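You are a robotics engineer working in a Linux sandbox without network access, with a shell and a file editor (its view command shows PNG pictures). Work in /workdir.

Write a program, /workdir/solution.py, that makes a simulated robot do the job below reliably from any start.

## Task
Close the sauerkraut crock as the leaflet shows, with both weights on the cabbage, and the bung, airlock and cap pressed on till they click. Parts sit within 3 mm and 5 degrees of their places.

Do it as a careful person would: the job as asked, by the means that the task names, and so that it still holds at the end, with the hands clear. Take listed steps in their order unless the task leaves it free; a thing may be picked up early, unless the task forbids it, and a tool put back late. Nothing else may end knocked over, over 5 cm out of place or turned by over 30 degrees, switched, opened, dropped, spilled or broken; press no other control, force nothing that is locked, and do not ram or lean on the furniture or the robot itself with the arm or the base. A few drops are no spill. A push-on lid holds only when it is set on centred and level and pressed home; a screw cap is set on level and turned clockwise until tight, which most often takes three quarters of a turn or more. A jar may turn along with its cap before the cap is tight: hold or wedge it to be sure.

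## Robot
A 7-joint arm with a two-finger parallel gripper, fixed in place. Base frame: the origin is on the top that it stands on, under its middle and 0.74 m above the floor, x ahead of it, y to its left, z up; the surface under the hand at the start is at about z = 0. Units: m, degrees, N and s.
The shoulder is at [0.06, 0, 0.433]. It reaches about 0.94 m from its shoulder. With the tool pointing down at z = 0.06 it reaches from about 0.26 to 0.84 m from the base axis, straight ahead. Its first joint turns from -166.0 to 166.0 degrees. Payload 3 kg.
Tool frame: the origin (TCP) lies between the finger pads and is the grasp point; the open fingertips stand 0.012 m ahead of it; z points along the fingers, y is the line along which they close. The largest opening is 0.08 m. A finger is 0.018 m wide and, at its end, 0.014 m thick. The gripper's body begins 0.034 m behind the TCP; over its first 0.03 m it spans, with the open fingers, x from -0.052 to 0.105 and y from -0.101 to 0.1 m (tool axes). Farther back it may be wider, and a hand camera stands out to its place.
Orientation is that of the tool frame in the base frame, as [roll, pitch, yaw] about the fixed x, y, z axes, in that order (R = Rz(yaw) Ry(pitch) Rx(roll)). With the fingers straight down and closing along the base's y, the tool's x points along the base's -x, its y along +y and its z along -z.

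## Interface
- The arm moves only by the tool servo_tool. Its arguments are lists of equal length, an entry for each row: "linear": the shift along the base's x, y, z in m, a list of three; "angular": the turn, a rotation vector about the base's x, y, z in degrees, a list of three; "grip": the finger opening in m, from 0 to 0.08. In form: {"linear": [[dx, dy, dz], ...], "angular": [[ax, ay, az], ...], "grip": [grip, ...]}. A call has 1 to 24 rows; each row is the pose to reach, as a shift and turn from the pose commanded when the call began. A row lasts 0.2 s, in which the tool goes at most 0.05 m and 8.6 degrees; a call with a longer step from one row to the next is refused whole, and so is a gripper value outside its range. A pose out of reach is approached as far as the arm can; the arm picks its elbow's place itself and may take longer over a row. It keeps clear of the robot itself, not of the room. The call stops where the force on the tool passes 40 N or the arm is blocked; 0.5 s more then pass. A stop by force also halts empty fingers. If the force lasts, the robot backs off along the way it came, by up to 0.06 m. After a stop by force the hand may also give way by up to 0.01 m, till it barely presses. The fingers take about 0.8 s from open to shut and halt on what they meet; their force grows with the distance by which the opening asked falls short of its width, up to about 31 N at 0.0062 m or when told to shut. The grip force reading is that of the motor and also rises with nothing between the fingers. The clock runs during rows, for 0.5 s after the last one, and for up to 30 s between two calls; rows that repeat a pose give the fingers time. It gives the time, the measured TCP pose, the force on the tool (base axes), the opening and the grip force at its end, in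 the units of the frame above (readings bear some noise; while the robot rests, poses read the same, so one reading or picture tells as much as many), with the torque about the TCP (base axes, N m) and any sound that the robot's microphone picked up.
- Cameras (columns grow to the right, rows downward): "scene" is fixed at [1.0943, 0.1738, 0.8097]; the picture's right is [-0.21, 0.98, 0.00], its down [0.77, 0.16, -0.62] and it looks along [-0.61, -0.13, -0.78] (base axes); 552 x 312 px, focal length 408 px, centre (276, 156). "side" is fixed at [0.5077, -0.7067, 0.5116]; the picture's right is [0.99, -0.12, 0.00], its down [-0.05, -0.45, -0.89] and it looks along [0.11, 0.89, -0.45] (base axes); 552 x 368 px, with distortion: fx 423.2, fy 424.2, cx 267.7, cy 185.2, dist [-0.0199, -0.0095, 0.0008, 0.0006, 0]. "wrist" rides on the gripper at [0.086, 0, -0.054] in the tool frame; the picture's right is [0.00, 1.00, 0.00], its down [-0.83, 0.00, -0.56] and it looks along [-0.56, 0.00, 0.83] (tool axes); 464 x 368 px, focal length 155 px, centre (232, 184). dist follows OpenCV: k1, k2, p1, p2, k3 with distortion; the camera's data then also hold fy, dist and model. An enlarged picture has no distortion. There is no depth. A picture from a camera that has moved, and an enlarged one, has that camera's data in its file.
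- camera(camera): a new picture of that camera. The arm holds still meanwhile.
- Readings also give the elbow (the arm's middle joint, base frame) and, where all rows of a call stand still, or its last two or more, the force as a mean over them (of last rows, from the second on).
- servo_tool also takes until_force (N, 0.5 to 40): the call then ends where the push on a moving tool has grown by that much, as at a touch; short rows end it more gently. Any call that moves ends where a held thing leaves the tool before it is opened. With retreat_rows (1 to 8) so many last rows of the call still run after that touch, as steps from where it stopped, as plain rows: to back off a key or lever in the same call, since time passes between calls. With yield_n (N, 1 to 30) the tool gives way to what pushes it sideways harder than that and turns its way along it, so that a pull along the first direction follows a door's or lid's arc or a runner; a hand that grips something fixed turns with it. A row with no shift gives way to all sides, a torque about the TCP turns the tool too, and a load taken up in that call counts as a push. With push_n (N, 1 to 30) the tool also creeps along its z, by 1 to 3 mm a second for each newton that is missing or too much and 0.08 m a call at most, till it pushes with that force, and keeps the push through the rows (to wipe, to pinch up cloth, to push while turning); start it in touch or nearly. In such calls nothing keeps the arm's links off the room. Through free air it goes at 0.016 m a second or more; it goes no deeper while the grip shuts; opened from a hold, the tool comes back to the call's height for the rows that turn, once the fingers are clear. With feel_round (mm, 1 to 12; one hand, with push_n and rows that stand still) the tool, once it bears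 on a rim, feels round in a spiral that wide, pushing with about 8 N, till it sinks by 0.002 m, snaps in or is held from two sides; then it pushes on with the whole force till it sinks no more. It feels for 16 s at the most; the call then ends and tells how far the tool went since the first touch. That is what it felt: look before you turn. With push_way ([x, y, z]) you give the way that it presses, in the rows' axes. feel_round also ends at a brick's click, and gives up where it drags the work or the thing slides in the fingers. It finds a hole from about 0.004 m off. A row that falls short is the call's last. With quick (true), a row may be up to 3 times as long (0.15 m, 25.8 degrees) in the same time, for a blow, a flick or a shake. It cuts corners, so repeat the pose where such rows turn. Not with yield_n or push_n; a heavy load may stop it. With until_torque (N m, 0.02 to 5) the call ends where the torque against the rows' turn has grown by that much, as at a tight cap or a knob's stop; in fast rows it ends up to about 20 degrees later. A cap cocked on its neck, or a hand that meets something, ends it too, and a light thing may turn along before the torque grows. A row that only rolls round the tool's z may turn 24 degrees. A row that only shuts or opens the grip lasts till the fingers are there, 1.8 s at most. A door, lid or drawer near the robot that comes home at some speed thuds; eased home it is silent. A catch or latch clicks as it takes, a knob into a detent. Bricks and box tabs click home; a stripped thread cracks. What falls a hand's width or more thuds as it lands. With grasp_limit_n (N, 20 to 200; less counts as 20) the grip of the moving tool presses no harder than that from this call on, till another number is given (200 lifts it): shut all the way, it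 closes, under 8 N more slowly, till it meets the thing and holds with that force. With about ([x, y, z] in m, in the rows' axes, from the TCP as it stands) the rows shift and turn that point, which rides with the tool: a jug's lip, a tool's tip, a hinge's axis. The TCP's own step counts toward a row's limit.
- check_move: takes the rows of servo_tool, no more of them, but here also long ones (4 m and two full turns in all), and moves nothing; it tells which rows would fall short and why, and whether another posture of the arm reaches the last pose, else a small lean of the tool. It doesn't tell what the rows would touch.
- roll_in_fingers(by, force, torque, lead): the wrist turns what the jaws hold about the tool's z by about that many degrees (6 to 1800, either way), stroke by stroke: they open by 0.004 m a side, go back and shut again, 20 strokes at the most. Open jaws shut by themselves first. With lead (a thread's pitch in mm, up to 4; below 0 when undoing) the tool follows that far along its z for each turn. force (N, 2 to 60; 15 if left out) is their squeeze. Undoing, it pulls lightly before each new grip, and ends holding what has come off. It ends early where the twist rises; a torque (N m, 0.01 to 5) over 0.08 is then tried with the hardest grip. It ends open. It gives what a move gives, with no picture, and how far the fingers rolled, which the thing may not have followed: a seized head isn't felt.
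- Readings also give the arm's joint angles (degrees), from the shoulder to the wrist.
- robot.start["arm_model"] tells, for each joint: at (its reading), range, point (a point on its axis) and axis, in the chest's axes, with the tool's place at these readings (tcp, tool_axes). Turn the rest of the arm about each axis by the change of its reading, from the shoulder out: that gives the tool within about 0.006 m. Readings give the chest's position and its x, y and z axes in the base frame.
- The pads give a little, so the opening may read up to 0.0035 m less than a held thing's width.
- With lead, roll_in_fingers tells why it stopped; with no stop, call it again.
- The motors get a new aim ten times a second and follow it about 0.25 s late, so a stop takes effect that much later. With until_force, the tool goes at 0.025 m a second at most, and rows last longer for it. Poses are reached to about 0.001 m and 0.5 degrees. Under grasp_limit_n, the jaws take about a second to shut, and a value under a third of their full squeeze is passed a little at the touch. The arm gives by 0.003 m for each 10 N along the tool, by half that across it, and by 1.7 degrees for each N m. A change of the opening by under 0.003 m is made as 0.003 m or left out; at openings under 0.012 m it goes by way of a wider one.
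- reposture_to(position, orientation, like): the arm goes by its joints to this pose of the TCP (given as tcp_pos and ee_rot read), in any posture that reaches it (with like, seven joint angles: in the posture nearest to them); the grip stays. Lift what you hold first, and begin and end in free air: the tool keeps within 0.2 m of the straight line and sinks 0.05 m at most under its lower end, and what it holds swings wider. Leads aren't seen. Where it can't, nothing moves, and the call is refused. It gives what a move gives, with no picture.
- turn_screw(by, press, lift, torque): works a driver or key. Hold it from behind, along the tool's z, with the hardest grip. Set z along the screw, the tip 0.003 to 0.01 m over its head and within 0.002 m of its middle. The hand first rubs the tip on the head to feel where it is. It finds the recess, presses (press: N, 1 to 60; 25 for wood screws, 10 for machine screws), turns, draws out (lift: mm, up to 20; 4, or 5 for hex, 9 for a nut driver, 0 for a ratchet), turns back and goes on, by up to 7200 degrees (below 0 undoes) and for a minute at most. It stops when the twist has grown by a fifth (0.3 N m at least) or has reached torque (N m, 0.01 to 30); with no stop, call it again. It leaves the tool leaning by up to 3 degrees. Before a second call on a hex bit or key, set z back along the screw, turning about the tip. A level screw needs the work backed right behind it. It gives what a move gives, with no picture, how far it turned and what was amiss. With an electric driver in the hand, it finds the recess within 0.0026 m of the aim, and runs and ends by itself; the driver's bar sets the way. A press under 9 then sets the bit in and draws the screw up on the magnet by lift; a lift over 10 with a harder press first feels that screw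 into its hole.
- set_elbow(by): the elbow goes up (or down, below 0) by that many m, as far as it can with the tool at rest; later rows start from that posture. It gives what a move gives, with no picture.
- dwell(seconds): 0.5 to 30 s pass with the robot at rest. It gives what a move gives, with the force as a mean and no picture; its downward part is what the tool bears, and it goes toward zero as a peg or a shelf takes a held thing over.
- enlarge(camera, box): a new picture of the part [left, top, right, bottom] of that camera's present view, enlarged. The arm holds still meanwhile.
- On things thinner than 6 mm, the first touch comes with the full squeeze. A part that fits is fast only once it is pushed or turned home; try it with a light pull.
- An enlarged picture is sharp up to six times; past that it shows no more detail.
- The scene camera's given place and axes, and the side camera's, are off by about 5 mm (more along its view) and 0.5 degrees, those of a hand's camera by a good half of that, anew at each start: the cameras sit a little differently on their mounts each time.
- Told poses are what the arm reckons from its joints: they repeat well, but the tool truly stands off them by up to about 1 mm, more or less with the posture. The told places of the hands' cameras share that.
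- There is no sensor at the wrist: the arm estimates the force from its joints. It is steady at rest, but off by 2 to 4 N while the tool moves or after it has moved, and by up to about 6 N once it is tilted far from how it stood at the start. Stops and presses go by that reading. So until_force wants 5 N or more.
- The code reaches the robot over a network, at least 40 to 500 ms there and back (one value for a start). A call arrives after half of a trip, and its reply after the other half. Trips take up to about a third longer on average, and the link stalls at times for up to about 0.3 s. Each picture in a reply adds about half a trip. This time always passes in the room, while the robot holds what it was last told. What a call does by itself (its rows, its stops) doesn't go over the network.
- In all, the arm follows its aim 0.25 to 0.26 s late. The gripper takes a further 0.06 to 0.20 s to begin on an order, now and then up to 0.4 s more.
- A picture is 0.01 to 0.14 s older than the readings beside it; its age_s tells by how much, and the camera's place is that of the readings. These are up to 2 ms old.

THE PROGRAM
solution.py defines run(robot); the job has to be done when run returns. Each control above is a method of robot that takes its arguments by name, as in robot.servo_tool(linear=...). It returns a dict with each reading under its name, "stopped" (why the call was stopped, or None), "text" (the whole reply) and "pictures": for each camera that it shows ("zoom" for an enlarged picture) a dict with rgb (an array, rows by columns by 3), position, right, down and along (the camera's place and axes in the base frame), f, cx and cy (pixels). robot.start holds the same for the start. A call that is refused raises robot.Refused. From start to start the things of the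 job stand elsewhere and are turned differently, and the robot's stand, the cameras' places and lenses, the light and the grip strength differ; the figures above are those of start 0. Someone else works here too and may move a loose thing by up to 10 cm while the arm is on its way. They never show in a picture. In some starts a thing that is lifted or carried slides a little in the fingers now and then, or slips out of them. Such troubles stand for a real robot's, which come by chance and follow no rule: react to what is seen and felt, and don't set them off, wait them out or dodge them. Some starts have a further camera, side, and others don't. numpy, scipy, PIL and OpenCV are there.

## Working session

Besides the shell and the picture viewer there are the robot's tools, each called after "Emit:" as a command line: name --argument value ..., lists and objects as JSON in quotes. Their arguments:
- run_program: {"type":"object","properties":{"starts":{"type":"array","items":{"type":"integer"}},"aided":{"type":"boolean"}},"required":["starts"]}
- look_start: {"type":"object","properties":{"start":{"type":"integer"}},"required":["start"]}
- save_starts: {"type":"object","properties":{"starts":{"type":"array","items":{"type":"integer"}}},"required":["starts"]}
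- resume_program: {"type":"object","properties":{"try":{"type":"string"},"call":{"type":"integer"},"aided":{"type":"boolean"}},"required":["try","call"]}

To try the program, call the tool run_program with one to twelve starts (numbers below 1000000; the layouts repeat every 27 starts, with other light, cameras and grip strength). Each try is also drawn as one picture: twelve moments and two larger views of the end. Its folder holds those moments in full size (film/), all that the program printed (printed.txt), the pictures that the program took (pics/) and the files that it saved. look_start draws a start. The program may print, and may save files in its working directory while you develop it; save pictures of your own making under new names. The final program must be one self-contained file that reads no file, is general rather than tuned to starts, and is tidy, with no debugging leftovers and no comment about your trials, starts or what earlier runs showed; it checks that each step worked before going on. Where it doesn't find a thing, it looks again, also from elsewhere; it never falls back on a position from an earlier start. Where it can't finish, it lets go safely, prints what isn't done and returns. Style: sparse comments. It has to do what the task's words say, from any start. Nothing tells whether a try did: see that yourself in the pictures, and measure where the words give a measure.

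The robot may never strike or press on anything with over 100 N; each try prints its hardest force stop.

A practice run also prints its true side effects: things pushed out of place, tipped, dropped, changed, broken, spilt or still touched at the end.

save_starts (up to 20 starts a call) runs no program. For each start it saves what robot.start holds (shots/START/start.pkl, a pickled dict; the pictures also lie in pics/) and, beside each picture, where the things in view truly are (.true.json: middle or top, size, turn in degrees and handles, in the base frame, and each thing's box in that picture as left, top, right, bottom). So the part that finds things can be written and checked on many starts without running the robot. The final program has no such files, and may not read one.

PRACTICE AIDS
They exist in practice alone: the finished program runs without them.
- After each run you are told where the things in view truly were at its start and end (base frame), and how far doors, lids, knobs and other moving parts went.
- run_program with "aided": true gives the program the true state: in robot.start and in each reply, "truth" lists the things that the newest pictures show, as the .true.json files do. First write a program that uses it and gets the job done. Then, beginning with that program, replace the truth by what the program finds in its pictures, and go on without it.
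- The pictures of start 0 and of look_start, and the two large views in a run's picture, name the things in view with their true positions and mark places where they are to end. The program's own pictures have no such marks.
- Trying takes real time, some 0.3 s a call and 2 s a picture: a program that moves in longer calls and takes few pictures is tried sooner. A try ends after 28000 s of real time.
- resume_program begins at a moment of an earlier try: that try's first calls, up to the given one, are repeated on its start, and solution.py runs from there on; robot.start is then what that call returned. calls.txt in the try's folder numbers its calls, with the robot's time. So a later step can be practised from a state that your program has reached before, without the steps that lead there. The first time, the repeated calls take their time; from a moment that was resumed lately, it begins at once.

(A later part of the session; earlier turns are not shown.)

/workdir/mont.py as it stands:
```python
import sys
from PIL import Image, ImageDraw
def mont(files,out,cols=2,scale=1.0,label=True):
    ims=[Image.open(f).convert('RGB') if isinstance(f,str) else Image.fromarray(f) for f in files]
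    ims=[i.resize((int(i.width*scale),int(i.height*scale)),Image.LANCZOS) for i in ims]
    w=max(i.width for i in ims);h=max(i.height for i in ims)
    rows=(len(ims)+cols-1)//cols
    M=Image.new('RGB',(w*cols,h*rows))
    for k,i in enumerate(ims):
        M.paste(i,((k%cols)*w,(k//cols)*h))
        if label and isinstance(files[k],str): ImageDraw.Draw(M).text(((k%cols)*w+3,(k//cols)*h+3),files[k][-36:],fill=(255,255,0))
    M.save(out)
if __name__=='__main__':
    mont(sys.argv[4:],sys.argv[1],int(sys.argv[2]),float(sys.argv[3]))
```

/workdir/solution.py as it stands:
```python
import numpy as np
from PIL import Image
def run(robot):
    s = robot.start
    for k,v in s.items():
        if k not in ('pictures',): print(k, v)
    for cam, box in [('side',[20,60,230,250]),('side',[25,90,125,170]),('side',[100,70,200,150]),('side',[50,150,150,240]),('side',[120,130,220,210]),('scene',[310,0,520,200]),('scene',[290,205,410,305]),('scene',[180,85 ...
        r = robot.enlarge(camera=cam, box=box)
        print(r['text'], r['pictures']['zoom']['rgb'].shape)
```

View /tmp/a.png

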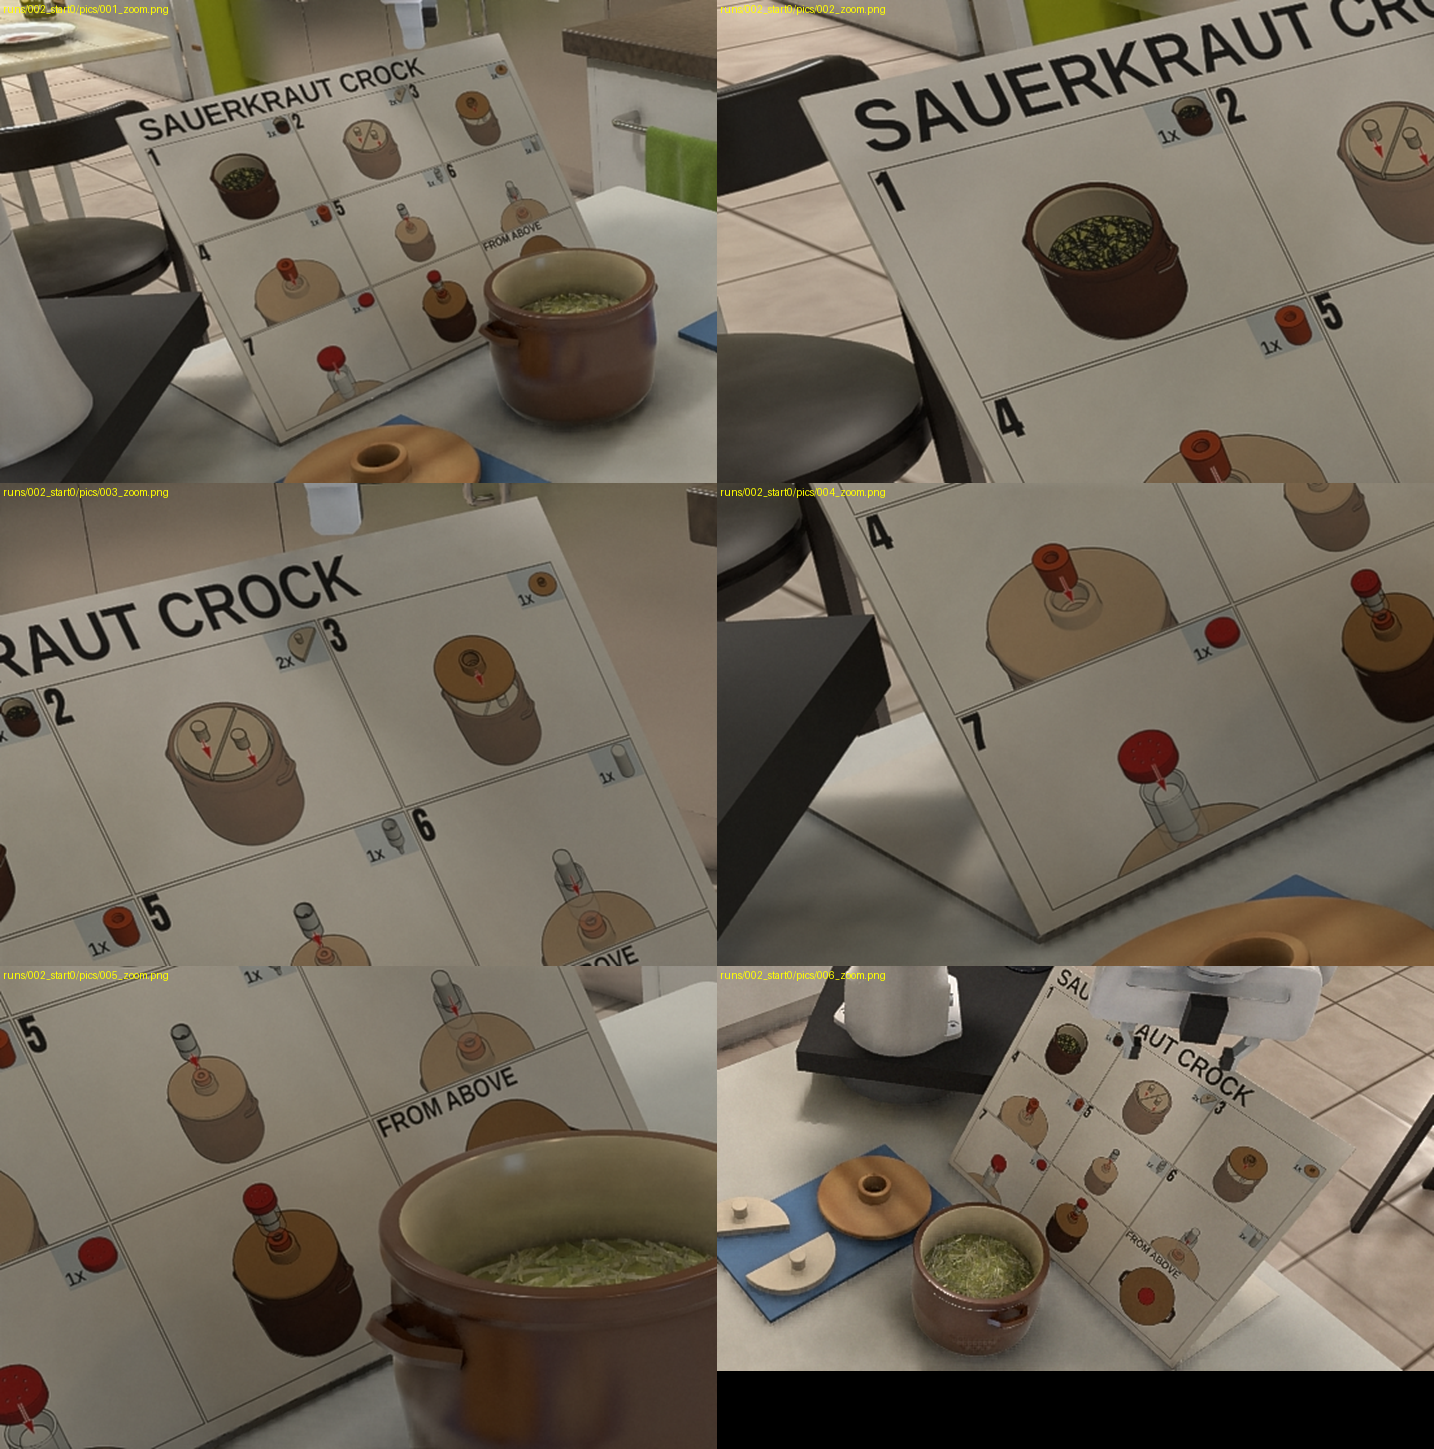

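View /tmp/b.png

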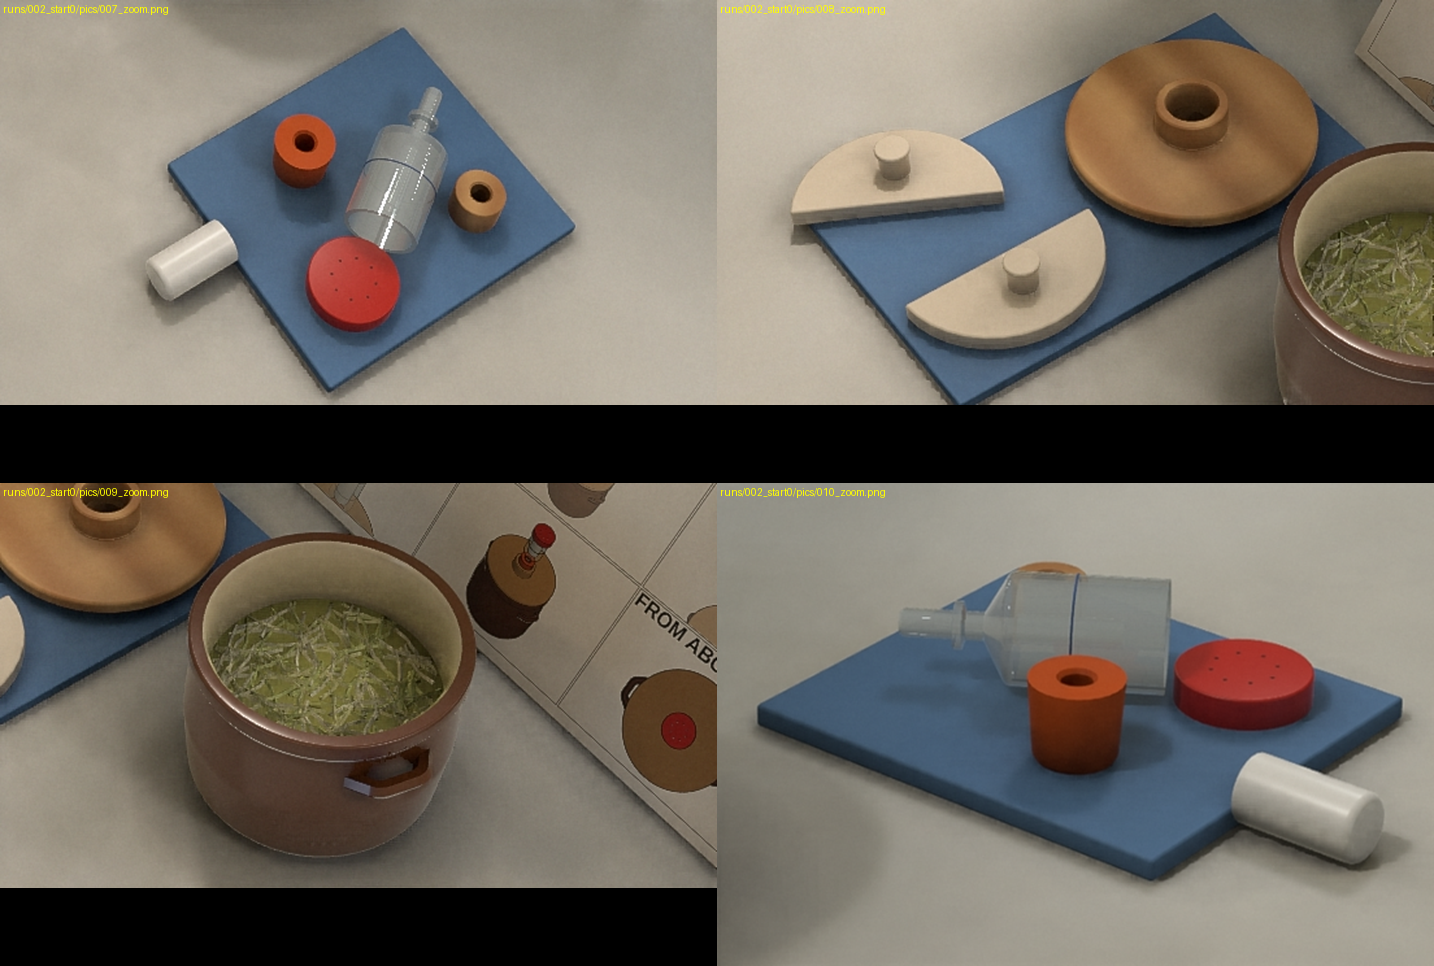

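```bash
cd /workdir; cat > tab.py <<'EOF'
import json,glob,pickle,sys,os
import numpy as np
for s in sorted(int(x) for x in os.listdir('shots')):
    th={}
    st=pickle.load(open(f'shots/{s}/start.pkl','rb'))
    for f in glob.glob(f'shots/{s}/pics/*.true.json'):
        for t in json.load(open(f))['things']:
            th[(t['name'],tuple(t['centre']))]=t
    print('== start',s,list(st['pictures']),st['tcp_pos'],st['pictures']['scene']['position'],st['pictures']['scene']['f'],st['pictures']['scene']['rgb'].shape)
    for k in sorted(th):
        t=th[k]; print('   %-20s'%t['name'],t['centre'],t['size'],t['yaw'],t['tilt'],t['foot_top_z'])
EOF
python3 tab.py | head -120; python3 mont.py /tmp/a.png 3 1.0 $(for i in 0 1 2 3 4 5 6 7 8 9 10 11; do echo shots/$i/pics/000_scene.png; done)
```

```text
== start 0 ['scene', 'wrist', 'side'] [0.3506, 0.3352, 0.3118] [1.0943 0.1738 0.8097] 408.4 (312, 552, 3)
   airlock bell         [0.741, 0.173, 0.011] [0.023, 0.022, 0.042] 43.0 90 [-0.005, 0.027]
   airlock dust cap     [0.738, 0.254, 0.014] [0.046, 0.046, 0.011] 43.0 0 [0.008, 0.019]
   clear airlock        [0.672, 0.274, 0.027] [0.038, 0.038, 0.088] -107.0 90 [0.008, 0.046]
   crock leaflet        [0.3, 0.323, 0.133] [0.42, 0.193, 0.265] 46.0 0 [0.0, 0.265]
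   half moon weight     [0.391, -0.145, 0.024] [0.06, 0.124, 0.031] -160.0 0 [0.008, 0.039]
   half moon weight     [0.466, -0.045, 0.024] [0.06, 0.124, 0.031] 48.0 0 [0.008, 0.039]
   rubber bung          [0.677, 0.221, 0.022] [0.031, 0.031, 0.028] 43.0 0 [0.008, 0.036]
   sauerkraut crock     [0.477, 0.172, 0.058] [0.178, 0.152, 0.115] -146.0 0 [0.0, 0.115]
   wooden crock cover   [0.325, 0.02, 0.025] [0.152, 0.152, 0.033] 48.0 0 [0.008, 0.041]
== start 1 ['scene', 'wrist', 'side'] [0.2192, 0.4677, 0.3111] [0.6229 0.8552 0.8625] 421.5 (312, 552, 3)
   airlock bell         [0.289, 0.621, 0.029] [0.023, 0.022, 0.042] 85.0 0 [0.008, 0.05]
   airlock board        [0.348, 0.655, 0.014] [0.14, 0.16, 0.028] 89.0 0 [0.0, 0.028]
   airlock dust cap     [0.43, 0.707, 0.012] [0.046, 0.046, 0.011] 66.0 16 [-0.003, 0.026]
   clear airlock        [0.275, 0.688, 0.027] [0.038, 0.038, 0.088] 6.0 90 [0.008, 0.046]
   crock leaflet        [0.037, 0.464, 0.133] [0.42, 0.193, 0.265] 84.0 0 [0.0, 0.265]
   crock lid board      [0.33, 0.25, 0.004] [0.17, 0.3, 0.008] 90.0 0 [0.0, 0.008]
   half moon weight     [0.41, 0.296, 0.024] [0.06, 0.124, 0.031] 90.0 0 [0.008, 0.039]
   half moon weight     [0.426, 0.147, 0.021] [0.06, 0.124, 0.031] 110.0 7 [0.0, 0.043]
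   rubber bung          [0.355, 0.614, 0.022] [0.031, 0.031, 0.028] 169.0 0 [0.008, 0.036]
   sauerkraut crock     [0.321, 0.458, 0.058] [0.178, 0.152, 0.115] 97.0 0 [0.0, 0.115]
   wooden crock cover   [0.262, 0.25, 0.025] [0.152, 0.152, 0.033] 90.0 0 [0.008, 0.041]
== start 2 ['scene', 'wrist', 'side'] [-0.0294, 0.4795, 0.376] [0.7391 1.0098 0.7007] 370.2 (312, 552, 3)
   airlock bell         [0.336, 0.59, 0.029] [0.023, 0.022, 0.042] -175.0 0 [0.008, 0.05]
   airlock dust cap     [0.355, 0.677, 0.014] [0.046, 0.046, 0.011] 102.0 0 [0.008, 0.019]
   clear airlock        [0.28, 0.764, 0.019] [0.038, 0.038, 0.088] 88.0 90 [-0.003, 0.041]
   crock leaflet        [0.062, 0.462, 0.133] [0.42, 0.193, 0.265] 90.0 0 [0.0, 0.265]
   half moon weight     [0.41, 0.296, 0.024] [0.06, 0.124, 0.031] 90.0 0 [0.008, 0.039]
   half moon weight     [0.423, 0.194, 0.024] [0.06, 0.124, 0.031] 123.0 0 [0.008, 0.039]
   rubber bung          [0.389, 0.6, 0.022] [0.031, 0.031, 0.028] -158.0 0 [0.008, 0.036]
   sauerkraut crock     [0.323, 0.462, 0.058] [0.178, 0.152, 0.115] -164.0 0 [0.0, 0.115]
   wooden crock cover   [0.262, 0.25, 0.025] [0.152, 0.152, 0.033] 90.0 0 [0.008, 0.041]
== start 3 ['scene', 'wrist', 'side'] [0.4847, 0.0083, 0.3537] [0.9969 0.2736 0.7994] 413.8 (312, 552, 3)
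   airlock bell         [0.543, 0.277, 0.011] [0.023, 0.022, 0.042] 35.0 90 [0.0, 0.022]
   airlock board        [0.64, 0.216, 0.014] [0.14, 0.16, 0.028] 45.0 0 [0.0, 0.028]
   airlock dust cap     [0.679, 0.233, 0.014] [0.046, 0.046, 0.011] 172.0 0 [0.008, 0.019]
   clear airlock        [0.536, 0.149, 0.019] [0.038, 0.038, 0.088] -129.0 90 [-0.005, 0.043]
   crock leaflet        [0.286, 0.289, 0.133] [0.42, 0.193, 0.265] 49.0 0 [0.0, 0.265]
   crock lid board      [0.339, -0.057, 0.004] [0.17, 0.3, 0.008] 45.0 0 [0.0, 0.008]
   half moon weight     [0.363, -0.146, 0.024] [0.06, 0.124, 0.031] -135.0 0 [0.008, 0.039]
   half moon weight     [0.429, -0.08, 0.024] [0.06, 0.124, 0.031] 45.0 0 [0.008, 0.039]
   rubber bung          [0.643, 0.163, 0.022] [0.031, 0.031, 0.028] 45.0 0 [0.008, 0.036]
   sauerkraut crock     [0.485, 0.073, 0.058] [0.178, 0.152, 0.115] -34.0 0 [0.0, 0.115]
   wooden crock cover   [0.291, -0.008, 0.025] [0.152, 0.152, 0.033] 45.0 0 [0.008, 0.041]
== start 4 ['scene', 'wrist', 'side'] [0.3034, 0.4517, 0.3285] [-0.2524  1.2008  1.4778] 428.6 (312, 552, 3)
   airlock bell         [0.308, 0.205, 0.029] [0.023, 0.022, 0.042] -46.0 0 [0.008, 0.05]
   airlock board        [0.3, 0.195, 0.014] [0.14, 0.16, 0.028] -90.0 0 [0.0, 0.028]
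   airlock dust cap     [0.225, 0.124, 0.011] [0.046, 0.046, 0.011] -68.0 13 [-0.002, 0.023]
   clear airlock        [0.406, 0.125, 0.019] [0.038, 0.038, 0.088] -33.0 90 [-0.007, 0.045]
   crock leaflet        [0.608, 0.423, 0.133] [0.42, 0.193, 0.265] -85.0 0 [0.0, 0.265]
   crock lid board      [0.32, 0.6, 0.004] [0.17, 0.3, 0.008] -90.0 0 [0.0, 0.008]
   half moon weight     [0.211, 0.547, 0.024] [0.06, 0.124, 0.031] 86.0 0 [0.008, 0.039]
   half moon weight     [0.24, 0.646, 0.024] [0.06, 0.124, 0.031] 90.0 0 [0.008, 0.039]
   rubber bung          [0.26, 0.23, 0.022] [0.031, 0.031, 0.028] -90.0 0 [0.008, 0.036]
   sauerkraut crock     [0.301, 0.401, 0.058] [0.178, 0.152, 0.115] -95.0 0 [0.0, 0.115]
   wooden crock cover   [0.388, 0.6, 0.025] [0.152, 0.152, 0.033] -90.0 0 [0.008, 0.041]
== start 5 ['scene', 'wrist', 'side'] [0.3635, 0.3207, 0.2879] [0.6832 1.2735 0.9794] 428.6 (312, 552, 3)
   airlock bell         [0.291, 0.61, 0.029] [0.023, 0.022, 0.042] -105.0 0 [0.008, 0.05]
   airlock board        [0.35, 0.655, 0.014] [0.14, 0.16, 0.028] 90.0 0 [0.0, 0.028]
   airlock dust cap     [0.434, 0.6, 0.011] [0.046, 0.046, 0.011] -88.0 15 [-0.002, 0.024]
   clear airlock        [0.289, 0.716, 0.027] [0.038, 0.038, 0.088] -81.0 90 [0.008, 0.046]
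   crock leaflet        [0.04, 0.46, 0.133] [0.42, 0.193, 0.265] 90.0 0 [0.0, 0.265]
   crock lid board      [0.33, 0.25, 0.004] [0.17, 0.3, 0.008] 90.0 0 [0.0, 0.008]
   half moon weight     [0.391, 0.305, 0.024] [0.06, 0.124, 0.031] -178.0 0 [0.008, 0.039]
   half moon weight     [0.429, 0.135, 0.02] [0.06, 0.124, 0.031] -116.0 8 [-0.003, 0.042]
   rubber bung          [0.366, 0.628, 0.022] [0.031, 0.031, 0.028] -33.0 0 [0.008, 0.036]
   sauerkraut crock     [0.267, 0.472, 0.058] [0.178, 0.152, 0.115] -172.0 0 [0.0, 0.115]
   wooden crock cover   [0.262, 0.25, 0.025] [0.152, 0.152, 0.033] 90.0 0 [0.008, 0.041]
== start 6 ['scene', 'wrist', 'side'] [0.4077, 0.1438, 0.3187] [-0.2422  0.9144  1.1256] 428.6 (312, 552, 3)
   airlock bell         [0.314, 0.211, 0.029] [0.023, 0.022, 0.042] 57.0 0 [0.008, 0.05]
   airlock board        [0.3, 0.195, 0.014] [0.14, 0.16, 0.028] -90.0 0 [0.0, 0.028]
   airlock dust cap     [0.265, 0.138, 0.014] [0.046, 0.046, 0.011] -42.0 0 [0.008, 0.019]
   clear airlock        [0.414, 0.214, 0.019] [0.038, 0.038, 0.088] 1.0 90 [-0.005, 0.043]
   crock leaflet        [0.615, 0.455, 0.133] [0.42, 0.193, 0.265] -89.0 0 [0.0, 0.265]
   half moon weight     [0.235, 0.546, 0.024] [0.06, 0.124, 0.031] -94.0 0 [0.008, 0.039]
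   half moon weight     [0.241, 0.638, 0.024] [0.06, 0.124, 0.031] 86.0 0 [0.008, 0.039]
   rubber bung          [0.26, 0.23, 0.022] [0.031, 0.031, 0.028] -90.0 0 [0.008, 0.036]
   sauerkraut crock     [0.395, 0.38, 0.058] [0.178, 0.152, 0.115] 12.0 0 [0.0, 0.115]
   wooden crock cover   [0.386, 0.582, 0.025] [0.152, 0.152, 0.033] -94.0 0 [0.008, 0.041]
== start 7 ['scene', 'wrist', 'side'] [0.3185, 0.4268, 0.3193] [0.4735 1.1492 0.6821] 425.8 (312, 552, 3)
   airlock bell         [0.325, 0.552, 0.011] [0.023, 0.022, 0.042] -2.0 90 [-0.003, 0.025]
   airlock board        [0.3, 0.655, 0.014] [0.14, 0.16, 0.028] 90.0 0 [0.0, 0.028]
   airlock dust cap     [0.216, 0.593, 0.011] [0.046, 0.046, 0.011] 66.0 13 [-0.002, 0.023]
   clear airlock        [0.143, 0.691, 0.019] [0.038, 0.038, 0.088] -3.0 90 [-0.008, 0.046]
   crock leaflet        [0.014, 0.545, 0.133] [0.42, 0.193, 0.265] 91.0 0 [0.0, 0.265]
   crock lid board      [0.28, 0.25, 0.004] [0.17, 0.3, 0.008] 90.0 0 [0.0, 0.008]
   half moon weight     [0.36, 0.296, 0.024] [0.06, 0.124, 0.031] 90.0 0 [0.008, 0.039]
   half moon weight     [0.424, 0.182, 0.024] [0.06, 0.124, 0.031] -56.0 0 [0.008, 0.039]
   rubber bung          [0.292, 0.696, 0.022] [0.031, 0.031, 0.028] -153.0 0 [0.008, 0.036]
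   sauerkraut crock     [0.239, 0.455, 0.058] [0.178, 0.152, 0.115] 91.0 0 [0.0, 0.115]
   wooden crock cover   [0.212, 0.25, 0.025] [0.152, 0.152, 0.033] 90.0 0 [0.008, 0.041]
== start 8 ['scene', 'wrist', 'side'] [0.0699, 0.3988, 0.3423] [0.8062 0.9652 0.6449] 372.9 (312, 552, 3)
   airlock bell         [0.31, 0.62, 0.029] [0.023, 0.022, 0.042] 90.0 0 [0.008, 0.05]
   airlock dust cap     [0.385, 0.72, 0.014] [0.046, 0.046, 0.011] 166.0 0 [0.008, 0.019]
   clear airlock        [0.294, 0.659, 0.027] [0.038, 0.038, 0.088] 21.0 90 [0.008, 0.046]
   crock leaflet        [0.041, 0.471, 0.133] [0.42, 0.193, 0.265] 93.0 0 [0.0, 0.265]
   half moon weight     [0.409, 0.133, 0.02] [0.06, 0.124, 0.031] -155.0 6 [-0.002, 0.043]
   half moon weight     [0.41, 0.296, 0.024] [0.06, 0.124, 0.031] 90.0 0 [0.008, 0.039]
   rubber bung          [0.371, 0.6, 0.022] [0.031, 0.031, 0.028] -88.0 0 [0.008, 0.036]
   sauerkraut crock     [0.367, 0.454, 0.058] [0.178, 0.152, 0.115] 13.0 0 [0.0, 0.115]
   wooden crock cover   [0.262, 0.25, 0.025] [0.152, 0.152, 0.033] 90.0 0 [0.008, 0.041]
== start 9 ['scene', 'wrist', 'side'] [0.4363, 0.115, 0.3835] [0.0083 0.8843 0.8416] 278.6 (312, 552, 3)
   airlock bell         [0.347, 0.294, 0.011] [0.023, 0.022, 0.042] -2.0 90 [-0.003, 0.025]
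   airlock board        [0.3, 0.192, 0.014] [0.14, 0.16, 0.028] -91.0 0 [0.0, 0.028]
   airlock dust cap     [0.267, 0.128, 0.014] [0.046, 0.046, 0.011] -41.0 0 [0.008, 0.019]
   clear airlock        [0.434, 0.178, 0.019] [0.038, 0.038, 0.088] -3.0 90 [-0.007, 0.046]
   half moon weight     [0.188, 0.675, 0.024] [0.06, 0.124, 0.031] 76.0 0 [0.008, 0.039]
   half moon weight     [0.24, 0.554, 0.024] [0.06, 0.124, 0.031] -90.0 0 [0.008, 0.039]
   rubber bung          [0.235, 0.262, 0.022] [0.031, 0.031, 0.028] -19.0 0 [0.008, 0.036]
   sauerkraut crock     [0.377, 0.4, 0.058] [0.178, 0.152, 0.115] -18.0 0 [0.0, 0.115]
   wooden crock cover   [0.388, 0.6, 0.025] [0.152, 0.152, 0.033] -90.0 0 [0.008, 0.041]
== start 10 ['scene', 'wrist', 'side'] [0.2678, 0.4116, 0.3808] [0.7014 1.036  0.8016] 388.1 (312, 552, 3)
   airlock bell         [0.336, 0.597, 0.029] [0.023, 0.022, 0.042] -41.0 0 [0.008, 0.05]
   airlock dust cap     [0.391, 0.723, 0.014] [0.046, 0.046, 0.011] 163.0 0 [0.008, 0.019]
   clear airlock        [0.307, 0.803, 0.019] [0.038, 0.038, 0.088] -105.0 90 [-0.007, 0.045]
   crock leaflet        [0.042, 0.505, 0.133] [0.42, 0.193, 0.265] 90.0 0 [0.0, 0.265]
   crock lid board      [0.33, 0.25, 0.004] [0.17, 0.3, 0.008] 90.0 0 [0.0, 0.008]
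   half moon weight     [0.41, 0.296, 0.024] [0.06, 0.124, 0.031] 90.0 0 [0.008, 0.039]
   half moon weight     [0.448, 0.142, 0.021] [0.06, 0.124, 0.031] -143.0 7 [-0.003, 0.045]
   rubber bung          [0.328, 0.654, 0.022] [0.031, 0.031, 0.028] -62.0 0 [0.008, 0.036]Exception ignored on flushing sys.stdout:
BrokenPipeError: [Errno 32] Broken pipe
```

View /tmp/a.png

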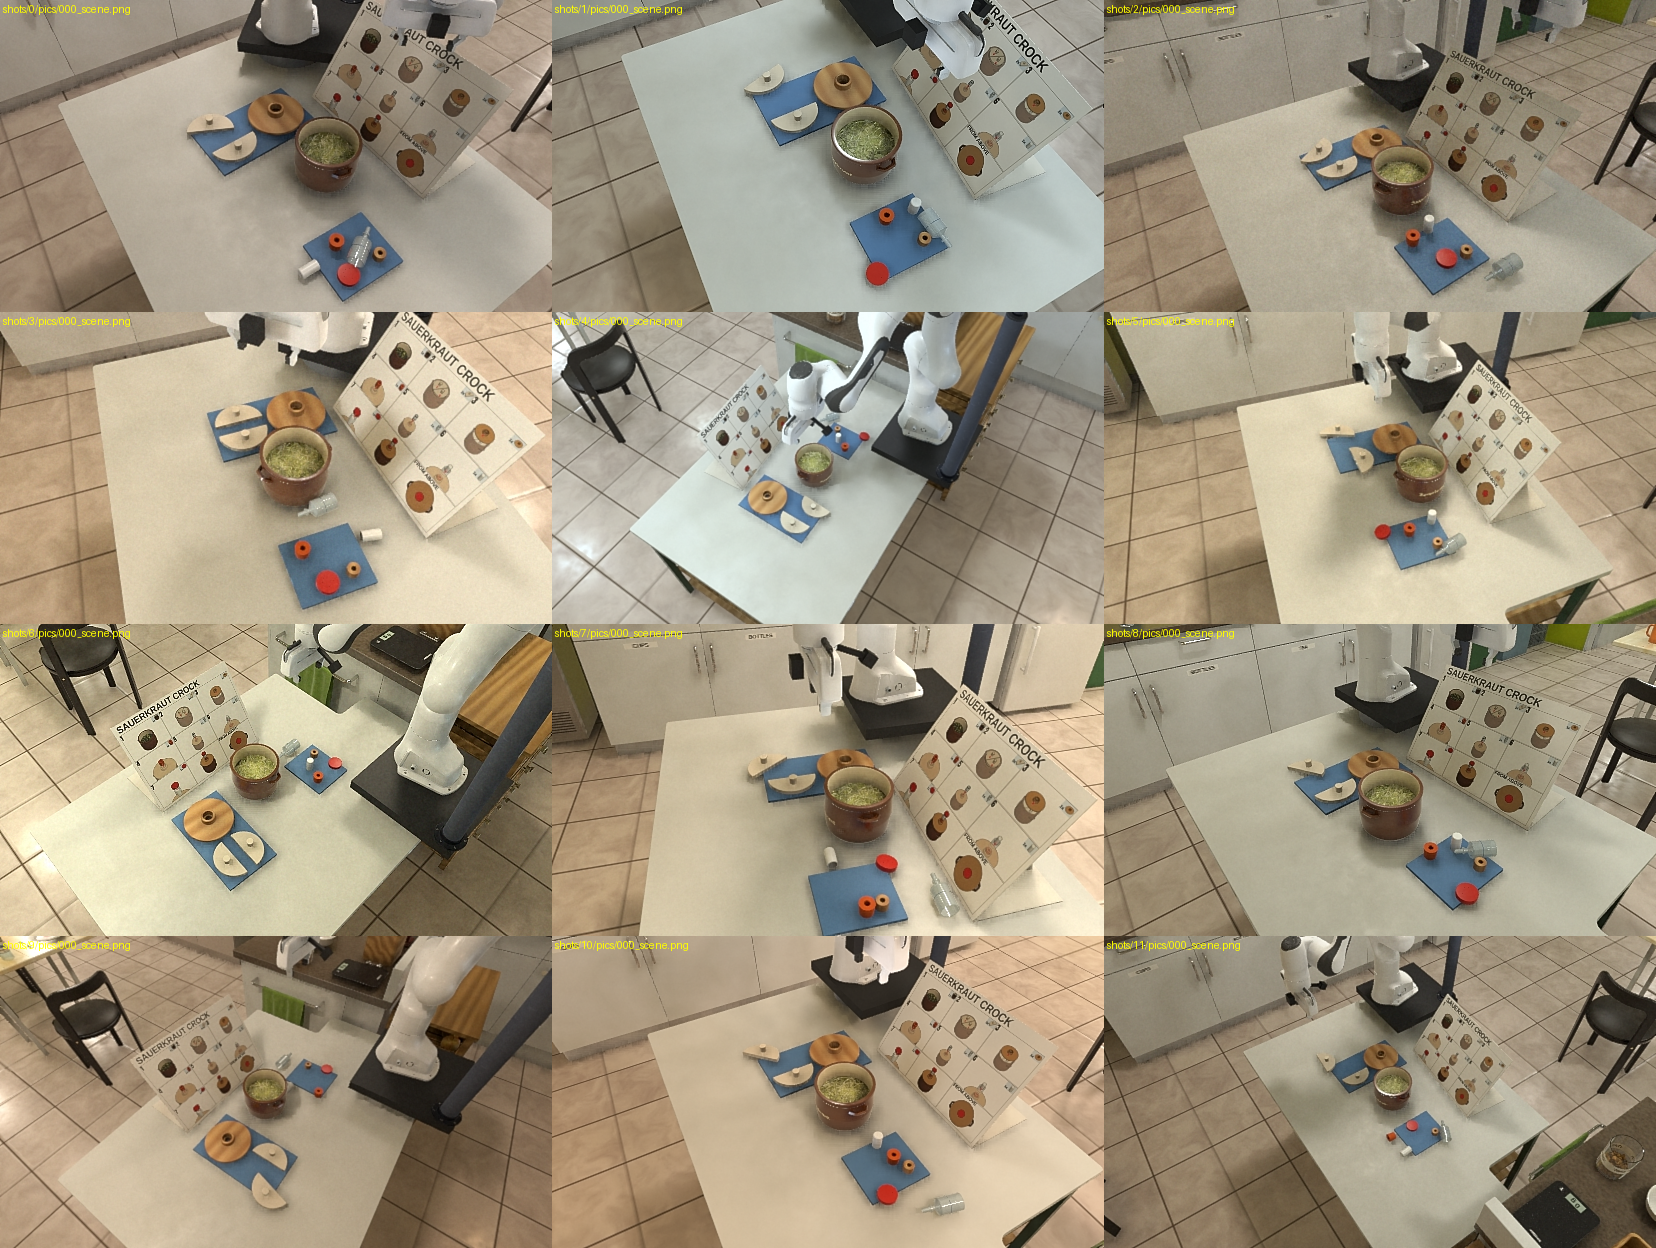

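```bash
cd /workdir; cat > tab.py <<'EOF'
import json,glob,pickle,sys,os
import numpy as np
short={'airlock bell':'bell','airlock dust cap':'cap','clear airlock':'lock','crock leaflet':'leaf','half moon weight':'w','rubber bung':'bung','sauerkraut crock':'crock','wooden crock cover':'cover','airlock board':'ab','crock lid board':'lb'}
for s in ([int(a) for a in sys.argv[1:]] or sorted(int(x) for x in os.listdir('shots'))):
    th={}
    st=pickle.load(open(f'shots/{s}/start.pkl','rb'))
    for f in glob.glob(f'shots/{s}/pics/*.true.json'):
        for t in json.load(open(f))['things']:
            th[(t['name'],tuple(t['centre']))]=t
    print('==',s,'side' in st['pictures'],st['tcp_pos'],st['ee_rot'],st['pictures']['scene']['position'])
    print('  '+'; '.join('%s %d,%d,%d y%d t%d'%(short.get(t['name'],t['name']),*[round(1000*c) for c in t['centre']],t['yaw'],t['tilt']) for t in (th[k] for k in sorted(th))))
EOF
python3 tab.py 10 11 12 13 14 15 16 17 18 19; python3 mont.py /tmp/a.png 3 1.0 $(for i in 12 13 14 15 16 17 18 19; do echo shots/$i/pics/000_scene.png; done)
```

```text
== 10 True [0.2678, 0.4116, 0.3808] [-179.9, 0.0, 179.9] [0.7014 1.036  0.8016]
  bell 336,597,29 y-41 t0; cap 391,723,14 y163 t0; lock 307,803,19 y-105 t90; leaf 42,505,133 y90 t0; lb 330,250,4 y90 t0; w 410,296,24 y90 t0; w 448,142,21 y-143 t7; bung 328,654,22 y-62 t0; crock 350,461,58 y87 t0; cover 262,250,25 y90 t0
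== 11 True [0.5235, 0.1051, 0.3212] [-180.0, 0.0, -180.0] [0.9817 1.2985 1.4134]
  bell 452,693,11 y94 t90; cap 364,616,14 y-27 t0; lock 279,707,26 y-27 t90; lb 330,250,4 y90 t0; w 410,296,24 y90 t0; w 465,135,21 y174 t5; bung 459,611,14 y99 t86; crock 344,453,58 y95 t0; cover 262,250,25 y90 t0
== 12 True [0.2988, 0.3483, 0.2932] [180.0, 0.0, -179.9] [ 0.439  -0.5499  0.8021]
  bell 681,214,29 y-12 t0; cap 793,221,12 y86 t17; lock 766,423,19 y55 t90; leaf 354,306,133 y44 t0; w 420,-205,22 y24 t8; w 499,-80,24 y45 t0; bung 718,154,22 y-170 t0; crock 569,79,58 y-61 t0; cover 362,-8,25 y45 t0
== 13 True [0.4648, 0.3116, 0.3019] [180.0, 0.0, 180.0] [0.6913 1.0539 0.6848]
  bell 345,752,11 y170 t90; cap 416,697,14 y22 t0; lock 270,666,27 y61 t90; lb 331,250,4 y93 t0; w 409,300,24 y93 t0; w 416,171,24 y12 t0; bung 325,616,22 y-1 t0; crock 254,453,58 y175 t0; cover 263,247,25 y93 t0
== 14 True [0.1162, 0.3953, 0.3392] [179.9, 0.0, 179.9] [0.7769 0.7293 0.8645]
  bell 310,620,29 y90 t0; cap 399,709,14 y7 t0; lock 327,720,27 y-113 t90; leaf 49,457,133 y85 t0; lb 330,250,4 y90 t0; w 427,294,24 y102 t0; w 449,162,24 y-107 t0; bung 367,650,22 y68 t0; crock 332,453,58 y97 t0; cover 262,250,25 y90 t0
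== 15 True [0.294, 0.2615, 0.3707] [-180.0, 0.0, 179.9] [0.6042 1.0488 0.6755]
  bell 301,560,11 y-4 t90; cap 357,688,14 y-25 t0; lock 295,674,27 y-27 t90; lb 280,250,4 y90 t0; w 360,296,24 y90 t0; w 415,192,24 y-76 t0; bung 399,590,15 y-122 t86; crock 298,457,58 y91 t0; cover 212,250,25 y90 t0
== 16 True [0.4998, 0.2031, 0.3786] [-180.0, 0.0, 180.0] [0.7706 0.8333 0.9143]
  bell 336,510,11 y-8 t90; cap 402,651,14 y-95 t0; lock 233,755,19 y-66 t90; lb 330,200,4 y90 t0; w 410,246,24 y90 t0; w 428,102,22 y170 t6; bung 422,575,22 y178 t0; crock 325,403,58 y93 t0; cover 262,200,25 y90 t0
== 17 True [0.516, 0.215, 0.3503] [180.0, -0.1, -180.0] [ 0.4218 -0.5039  0.7929]
  bell 587,290,29 y45 t0; ab 640,286,14 y45 t0; cap 711,250,14 y-111 t0; lock 661,362,27 y180 t90; leaf 328,412,133 y45 t0; lb 339,14,4 y45 t0; w 377,-138,24 y156 t0; w 429,-10,24 y45 t0; bung 550,348,14 y47 t86; crock 454,197,58 y37 t0; cover 291,62,25 y45 t0
== 18 True [0.1805, 0.4539, 0.3735] [-180.0, 0.0, 179.9] [0.82   0.8414 0.7305]
  bell 330,562,29 y-124 t0; ab 350,605,14 y90 t0; cap 411,680,12 y33 t16; lock 276,575,27 y81 t90; leaf 57,436,133 y87 t0; w 413,245,24 y92 t0; w 415,153,24 y-88 t0; bung 390,570,22 y90 t0; crock 365,411,58 y-83 t0; cover 266,195,25 y92 t0
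== 19 True [0.326, 0.4152, 0.3001] [180.0, 0.0, -180.0] [1.0157 0.9996 1.0209]
  bell 287,631,29 y-85 t0; ab 350,655,14 y90 t0; cap 403,734,11 y111 t15; lock 471,616,19 y-5 t90; leaf 54,489,133 y87 t0; lb 330,250,4 y90 t0; w 410,204,24 y-90 t0; w 410,296,24 y90 t0; bung 351,588,22 y159 t0; crock 314,424,58 y0 t0; cover 262,250,25 y90 t0
```

View /tmp/a.png

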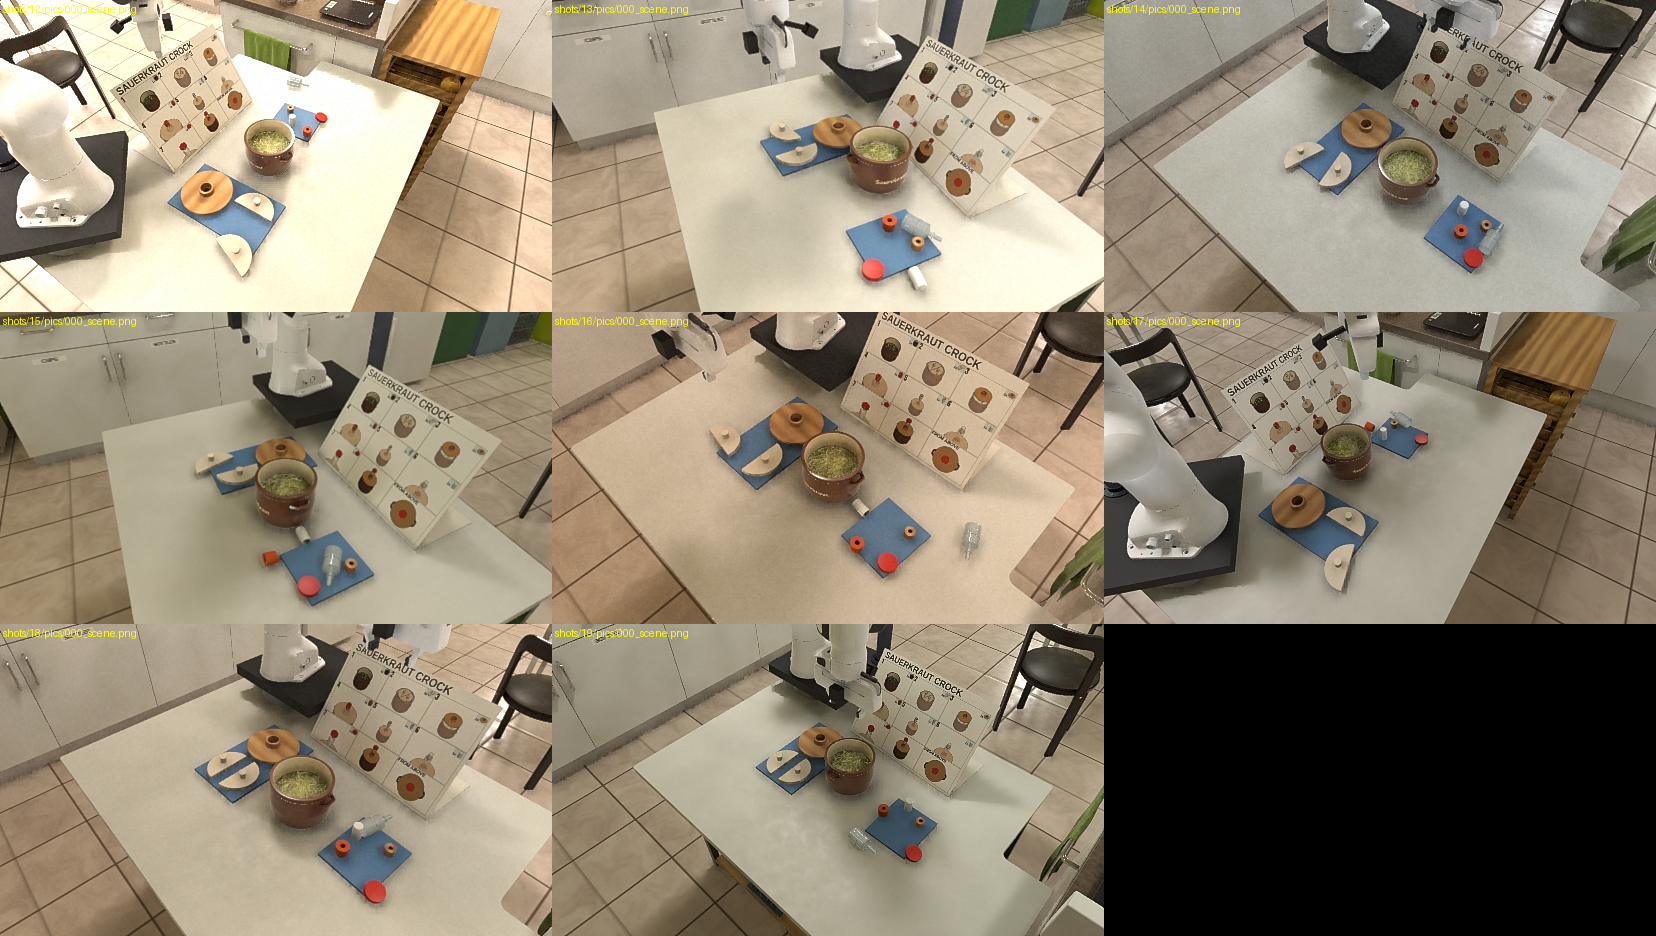

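```bash
cd /workdir; mkdir -p dev; cat > dev/xlib.py <<'EOF'
import numpy as np, pickle
from scipy.spatial.transform import Rotation as Rot
def pose(r): return np.array(r['tcp_pos'],float), Rot.from_euler('xyz',r['ee_rot'],degrees=True).as_matrix()
def down(yaw,pitch=0,roll=0):
    # yaw: azimuth of tool x ; pitch about tool y
    return (Rot.from_euler('z',yaw,degrees=True)*Rot.from_euler('x',180,degrees=True)*Rot.from_euler('y',pitch,degrees=True)*Rot.from_euler('x',roll,degrees=True)).as_matrix()
class X:
    def __init__(s,robot):
        s.r=robot; s.last=robot.start; s.g=s.last['gripper_width']; s.log=[]
    def go(s,p,R=None,g=None,step=0.04,**kw):
        p0,R0=pose(s.last)
        if R is None:R=R0
        if g is not None:s.g=g
        d=np.array(p)-p0; w=Rot.from_matrix(R@R0.T).as_rotvec(degrees=True)
        n=max(1,int(np.ceil(max(np.linalg.norm(d)/step,np.linalg.norm(w)/8))))
        k=0
        while k<n:
            m=min(24,n-k)
            f=np.arange(1,m+1)[:,None]/n
            s.last=s.r.servo_tool(linear=(f*d).tolist(),angular=(f*w).tolist(),grip=[min(s.g,.08)]*m,**kw); k+=m
            if s.last['stopped']: print('STOP',s.last['text']); break
        return s.last
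    def grip(s,g,**kw):
        s.g=g; s.last=s.r.servo_tool(linear=[[0,0,0]],angular=[[0,0,0]],grip=[g],**kw); return s.last
    def zoom(s,P,rad,cam='wrist',tag=''):
        if cam=='wrist':
            p,R=pose(s.last); c=p+R@[.086,0,-.054]; A=R@np.array([[0,1,0],[-.8267,0,-.5625],[-.5625,0,.8267]]).T; f,cx,cy=155,232,184;W,H=464,368
        else:
            q=s.r.start['pictures'][cam]; c=np.array(q['position']);A=np.array([q['right'],q['down'],q['along']]).T;f,cx,cy=q['f'],q['cx'],q['cy'];H,W=q['rgb'].shape[:2]
        v=(np.array(P)-c)@A; u=f*v[0]/v[2]+cx; w=f*v[1]/v[2]+cy; h=f*rad/v[2]
        box=[u-h*W/H,w-h,u+h*W/H,w+h]
        box=[int(max(0,box[0])),int(max(0,box[1])),int(min(W,box[2])),int(min(H,box[3]))]
        try: r=s.r.enlarge(camera=cam,box=box)
        except Exception as e: print('refused',e,box); return
        z=r['pictures']['zoom']; s.log.append(dict(tag=tag,cam=cam,box=box,pic=z,last={k:v for k,v in s.last.items() if k!='pictures'}))
        print(len(s.log)-1,tag,box,r['text'][:60],z['rgb'].shape,z['f'],z['cx'],z['cy'])
        return z
    def camat(s,P,dist,yaw,elev=90):
        # camera at dist from P, looking at it with given elevation
        R=down(yaw,34.2-(90-elev))
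        al=R@[-.5625,0,.8267]
        return np.array(P)-al*dist-R@[.086,0,-.054],R
    def save(s,name='log.pkl'): pickle.dump(s.log,open(name,'wb'))
EOF
cat dev/xlib.py > solution.py; cat >> solution.py <<'EOF'
def run(robot):
    x=X(robot)
    T={t['name']+str(i):np.array(t['centre']) for i,t in enumerate(robot.start['truth'])}
    print(T)
    r=x.go([.35,.335,.40]); print(r['text'], r.keys(), r.get('pictures',{}).keys())
    r=x.go([.5,-.1,.35],down(180)); print(r['text'])
    for yaw in (180,90):
        x.go([.5,-.2,.25],down(yaw))
        x.zoom([.5,-.2,.33],.14,'side','hand'); x.zoom([.5,-.2,.27],.06,'side','fingers'); x.zoom([.5,-.2,.33],.14,'scene','hand')
    x.go([.5,-.2,.25],down(180))
    r=robot.camera(camera='wrist'); print(r['text'],{k:v for k,v in r['pictures']['wrist'].items() if k!='rgb'})
    for name,P,rad in [('w',[.466,-.045,.02],.08),('cover',[.325,.02,.025],.09),('crock',[.477,.172,.1],.1),('ab',[.70,.235,.02],.09)]:
        for elev in (90,50):
            p,R=x.camat(P,.22,200,elev)
            if name=='crock' and elev==50: p,R=x.camat(P,.22,270,elev)
            if name=='cover' and elev==50: p,R=x.camat(P,.22,270,elev)
            cur=pose(x.last)[0]
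            x.go([cur[0],cur[1],.3]); x.go([p[0],p[1],.3],R); r=x.go(p,R); print(name,elev,p,r['tcp_pos'],r['joint angles'])
            x.zoom(P,rad,tag=name)
            if name=='ab':
                for n2,Q,rr in [('lock',[.672,.274,.027],.05),('bung',[.677,.221,.022],.025),('bell',[.741,.173,.011],.03),('cap',[.738,.254,.014],.03)]: x.zoom(Q,rr,tag=n2)
    print(robot.check_move(linear=[[0,0,.1],[.3,0,0]],angular=[[0,0,0],[0,0,90]],grip=[.08,.08]))
    x.save()
EOF
```

```text
(no output)
```

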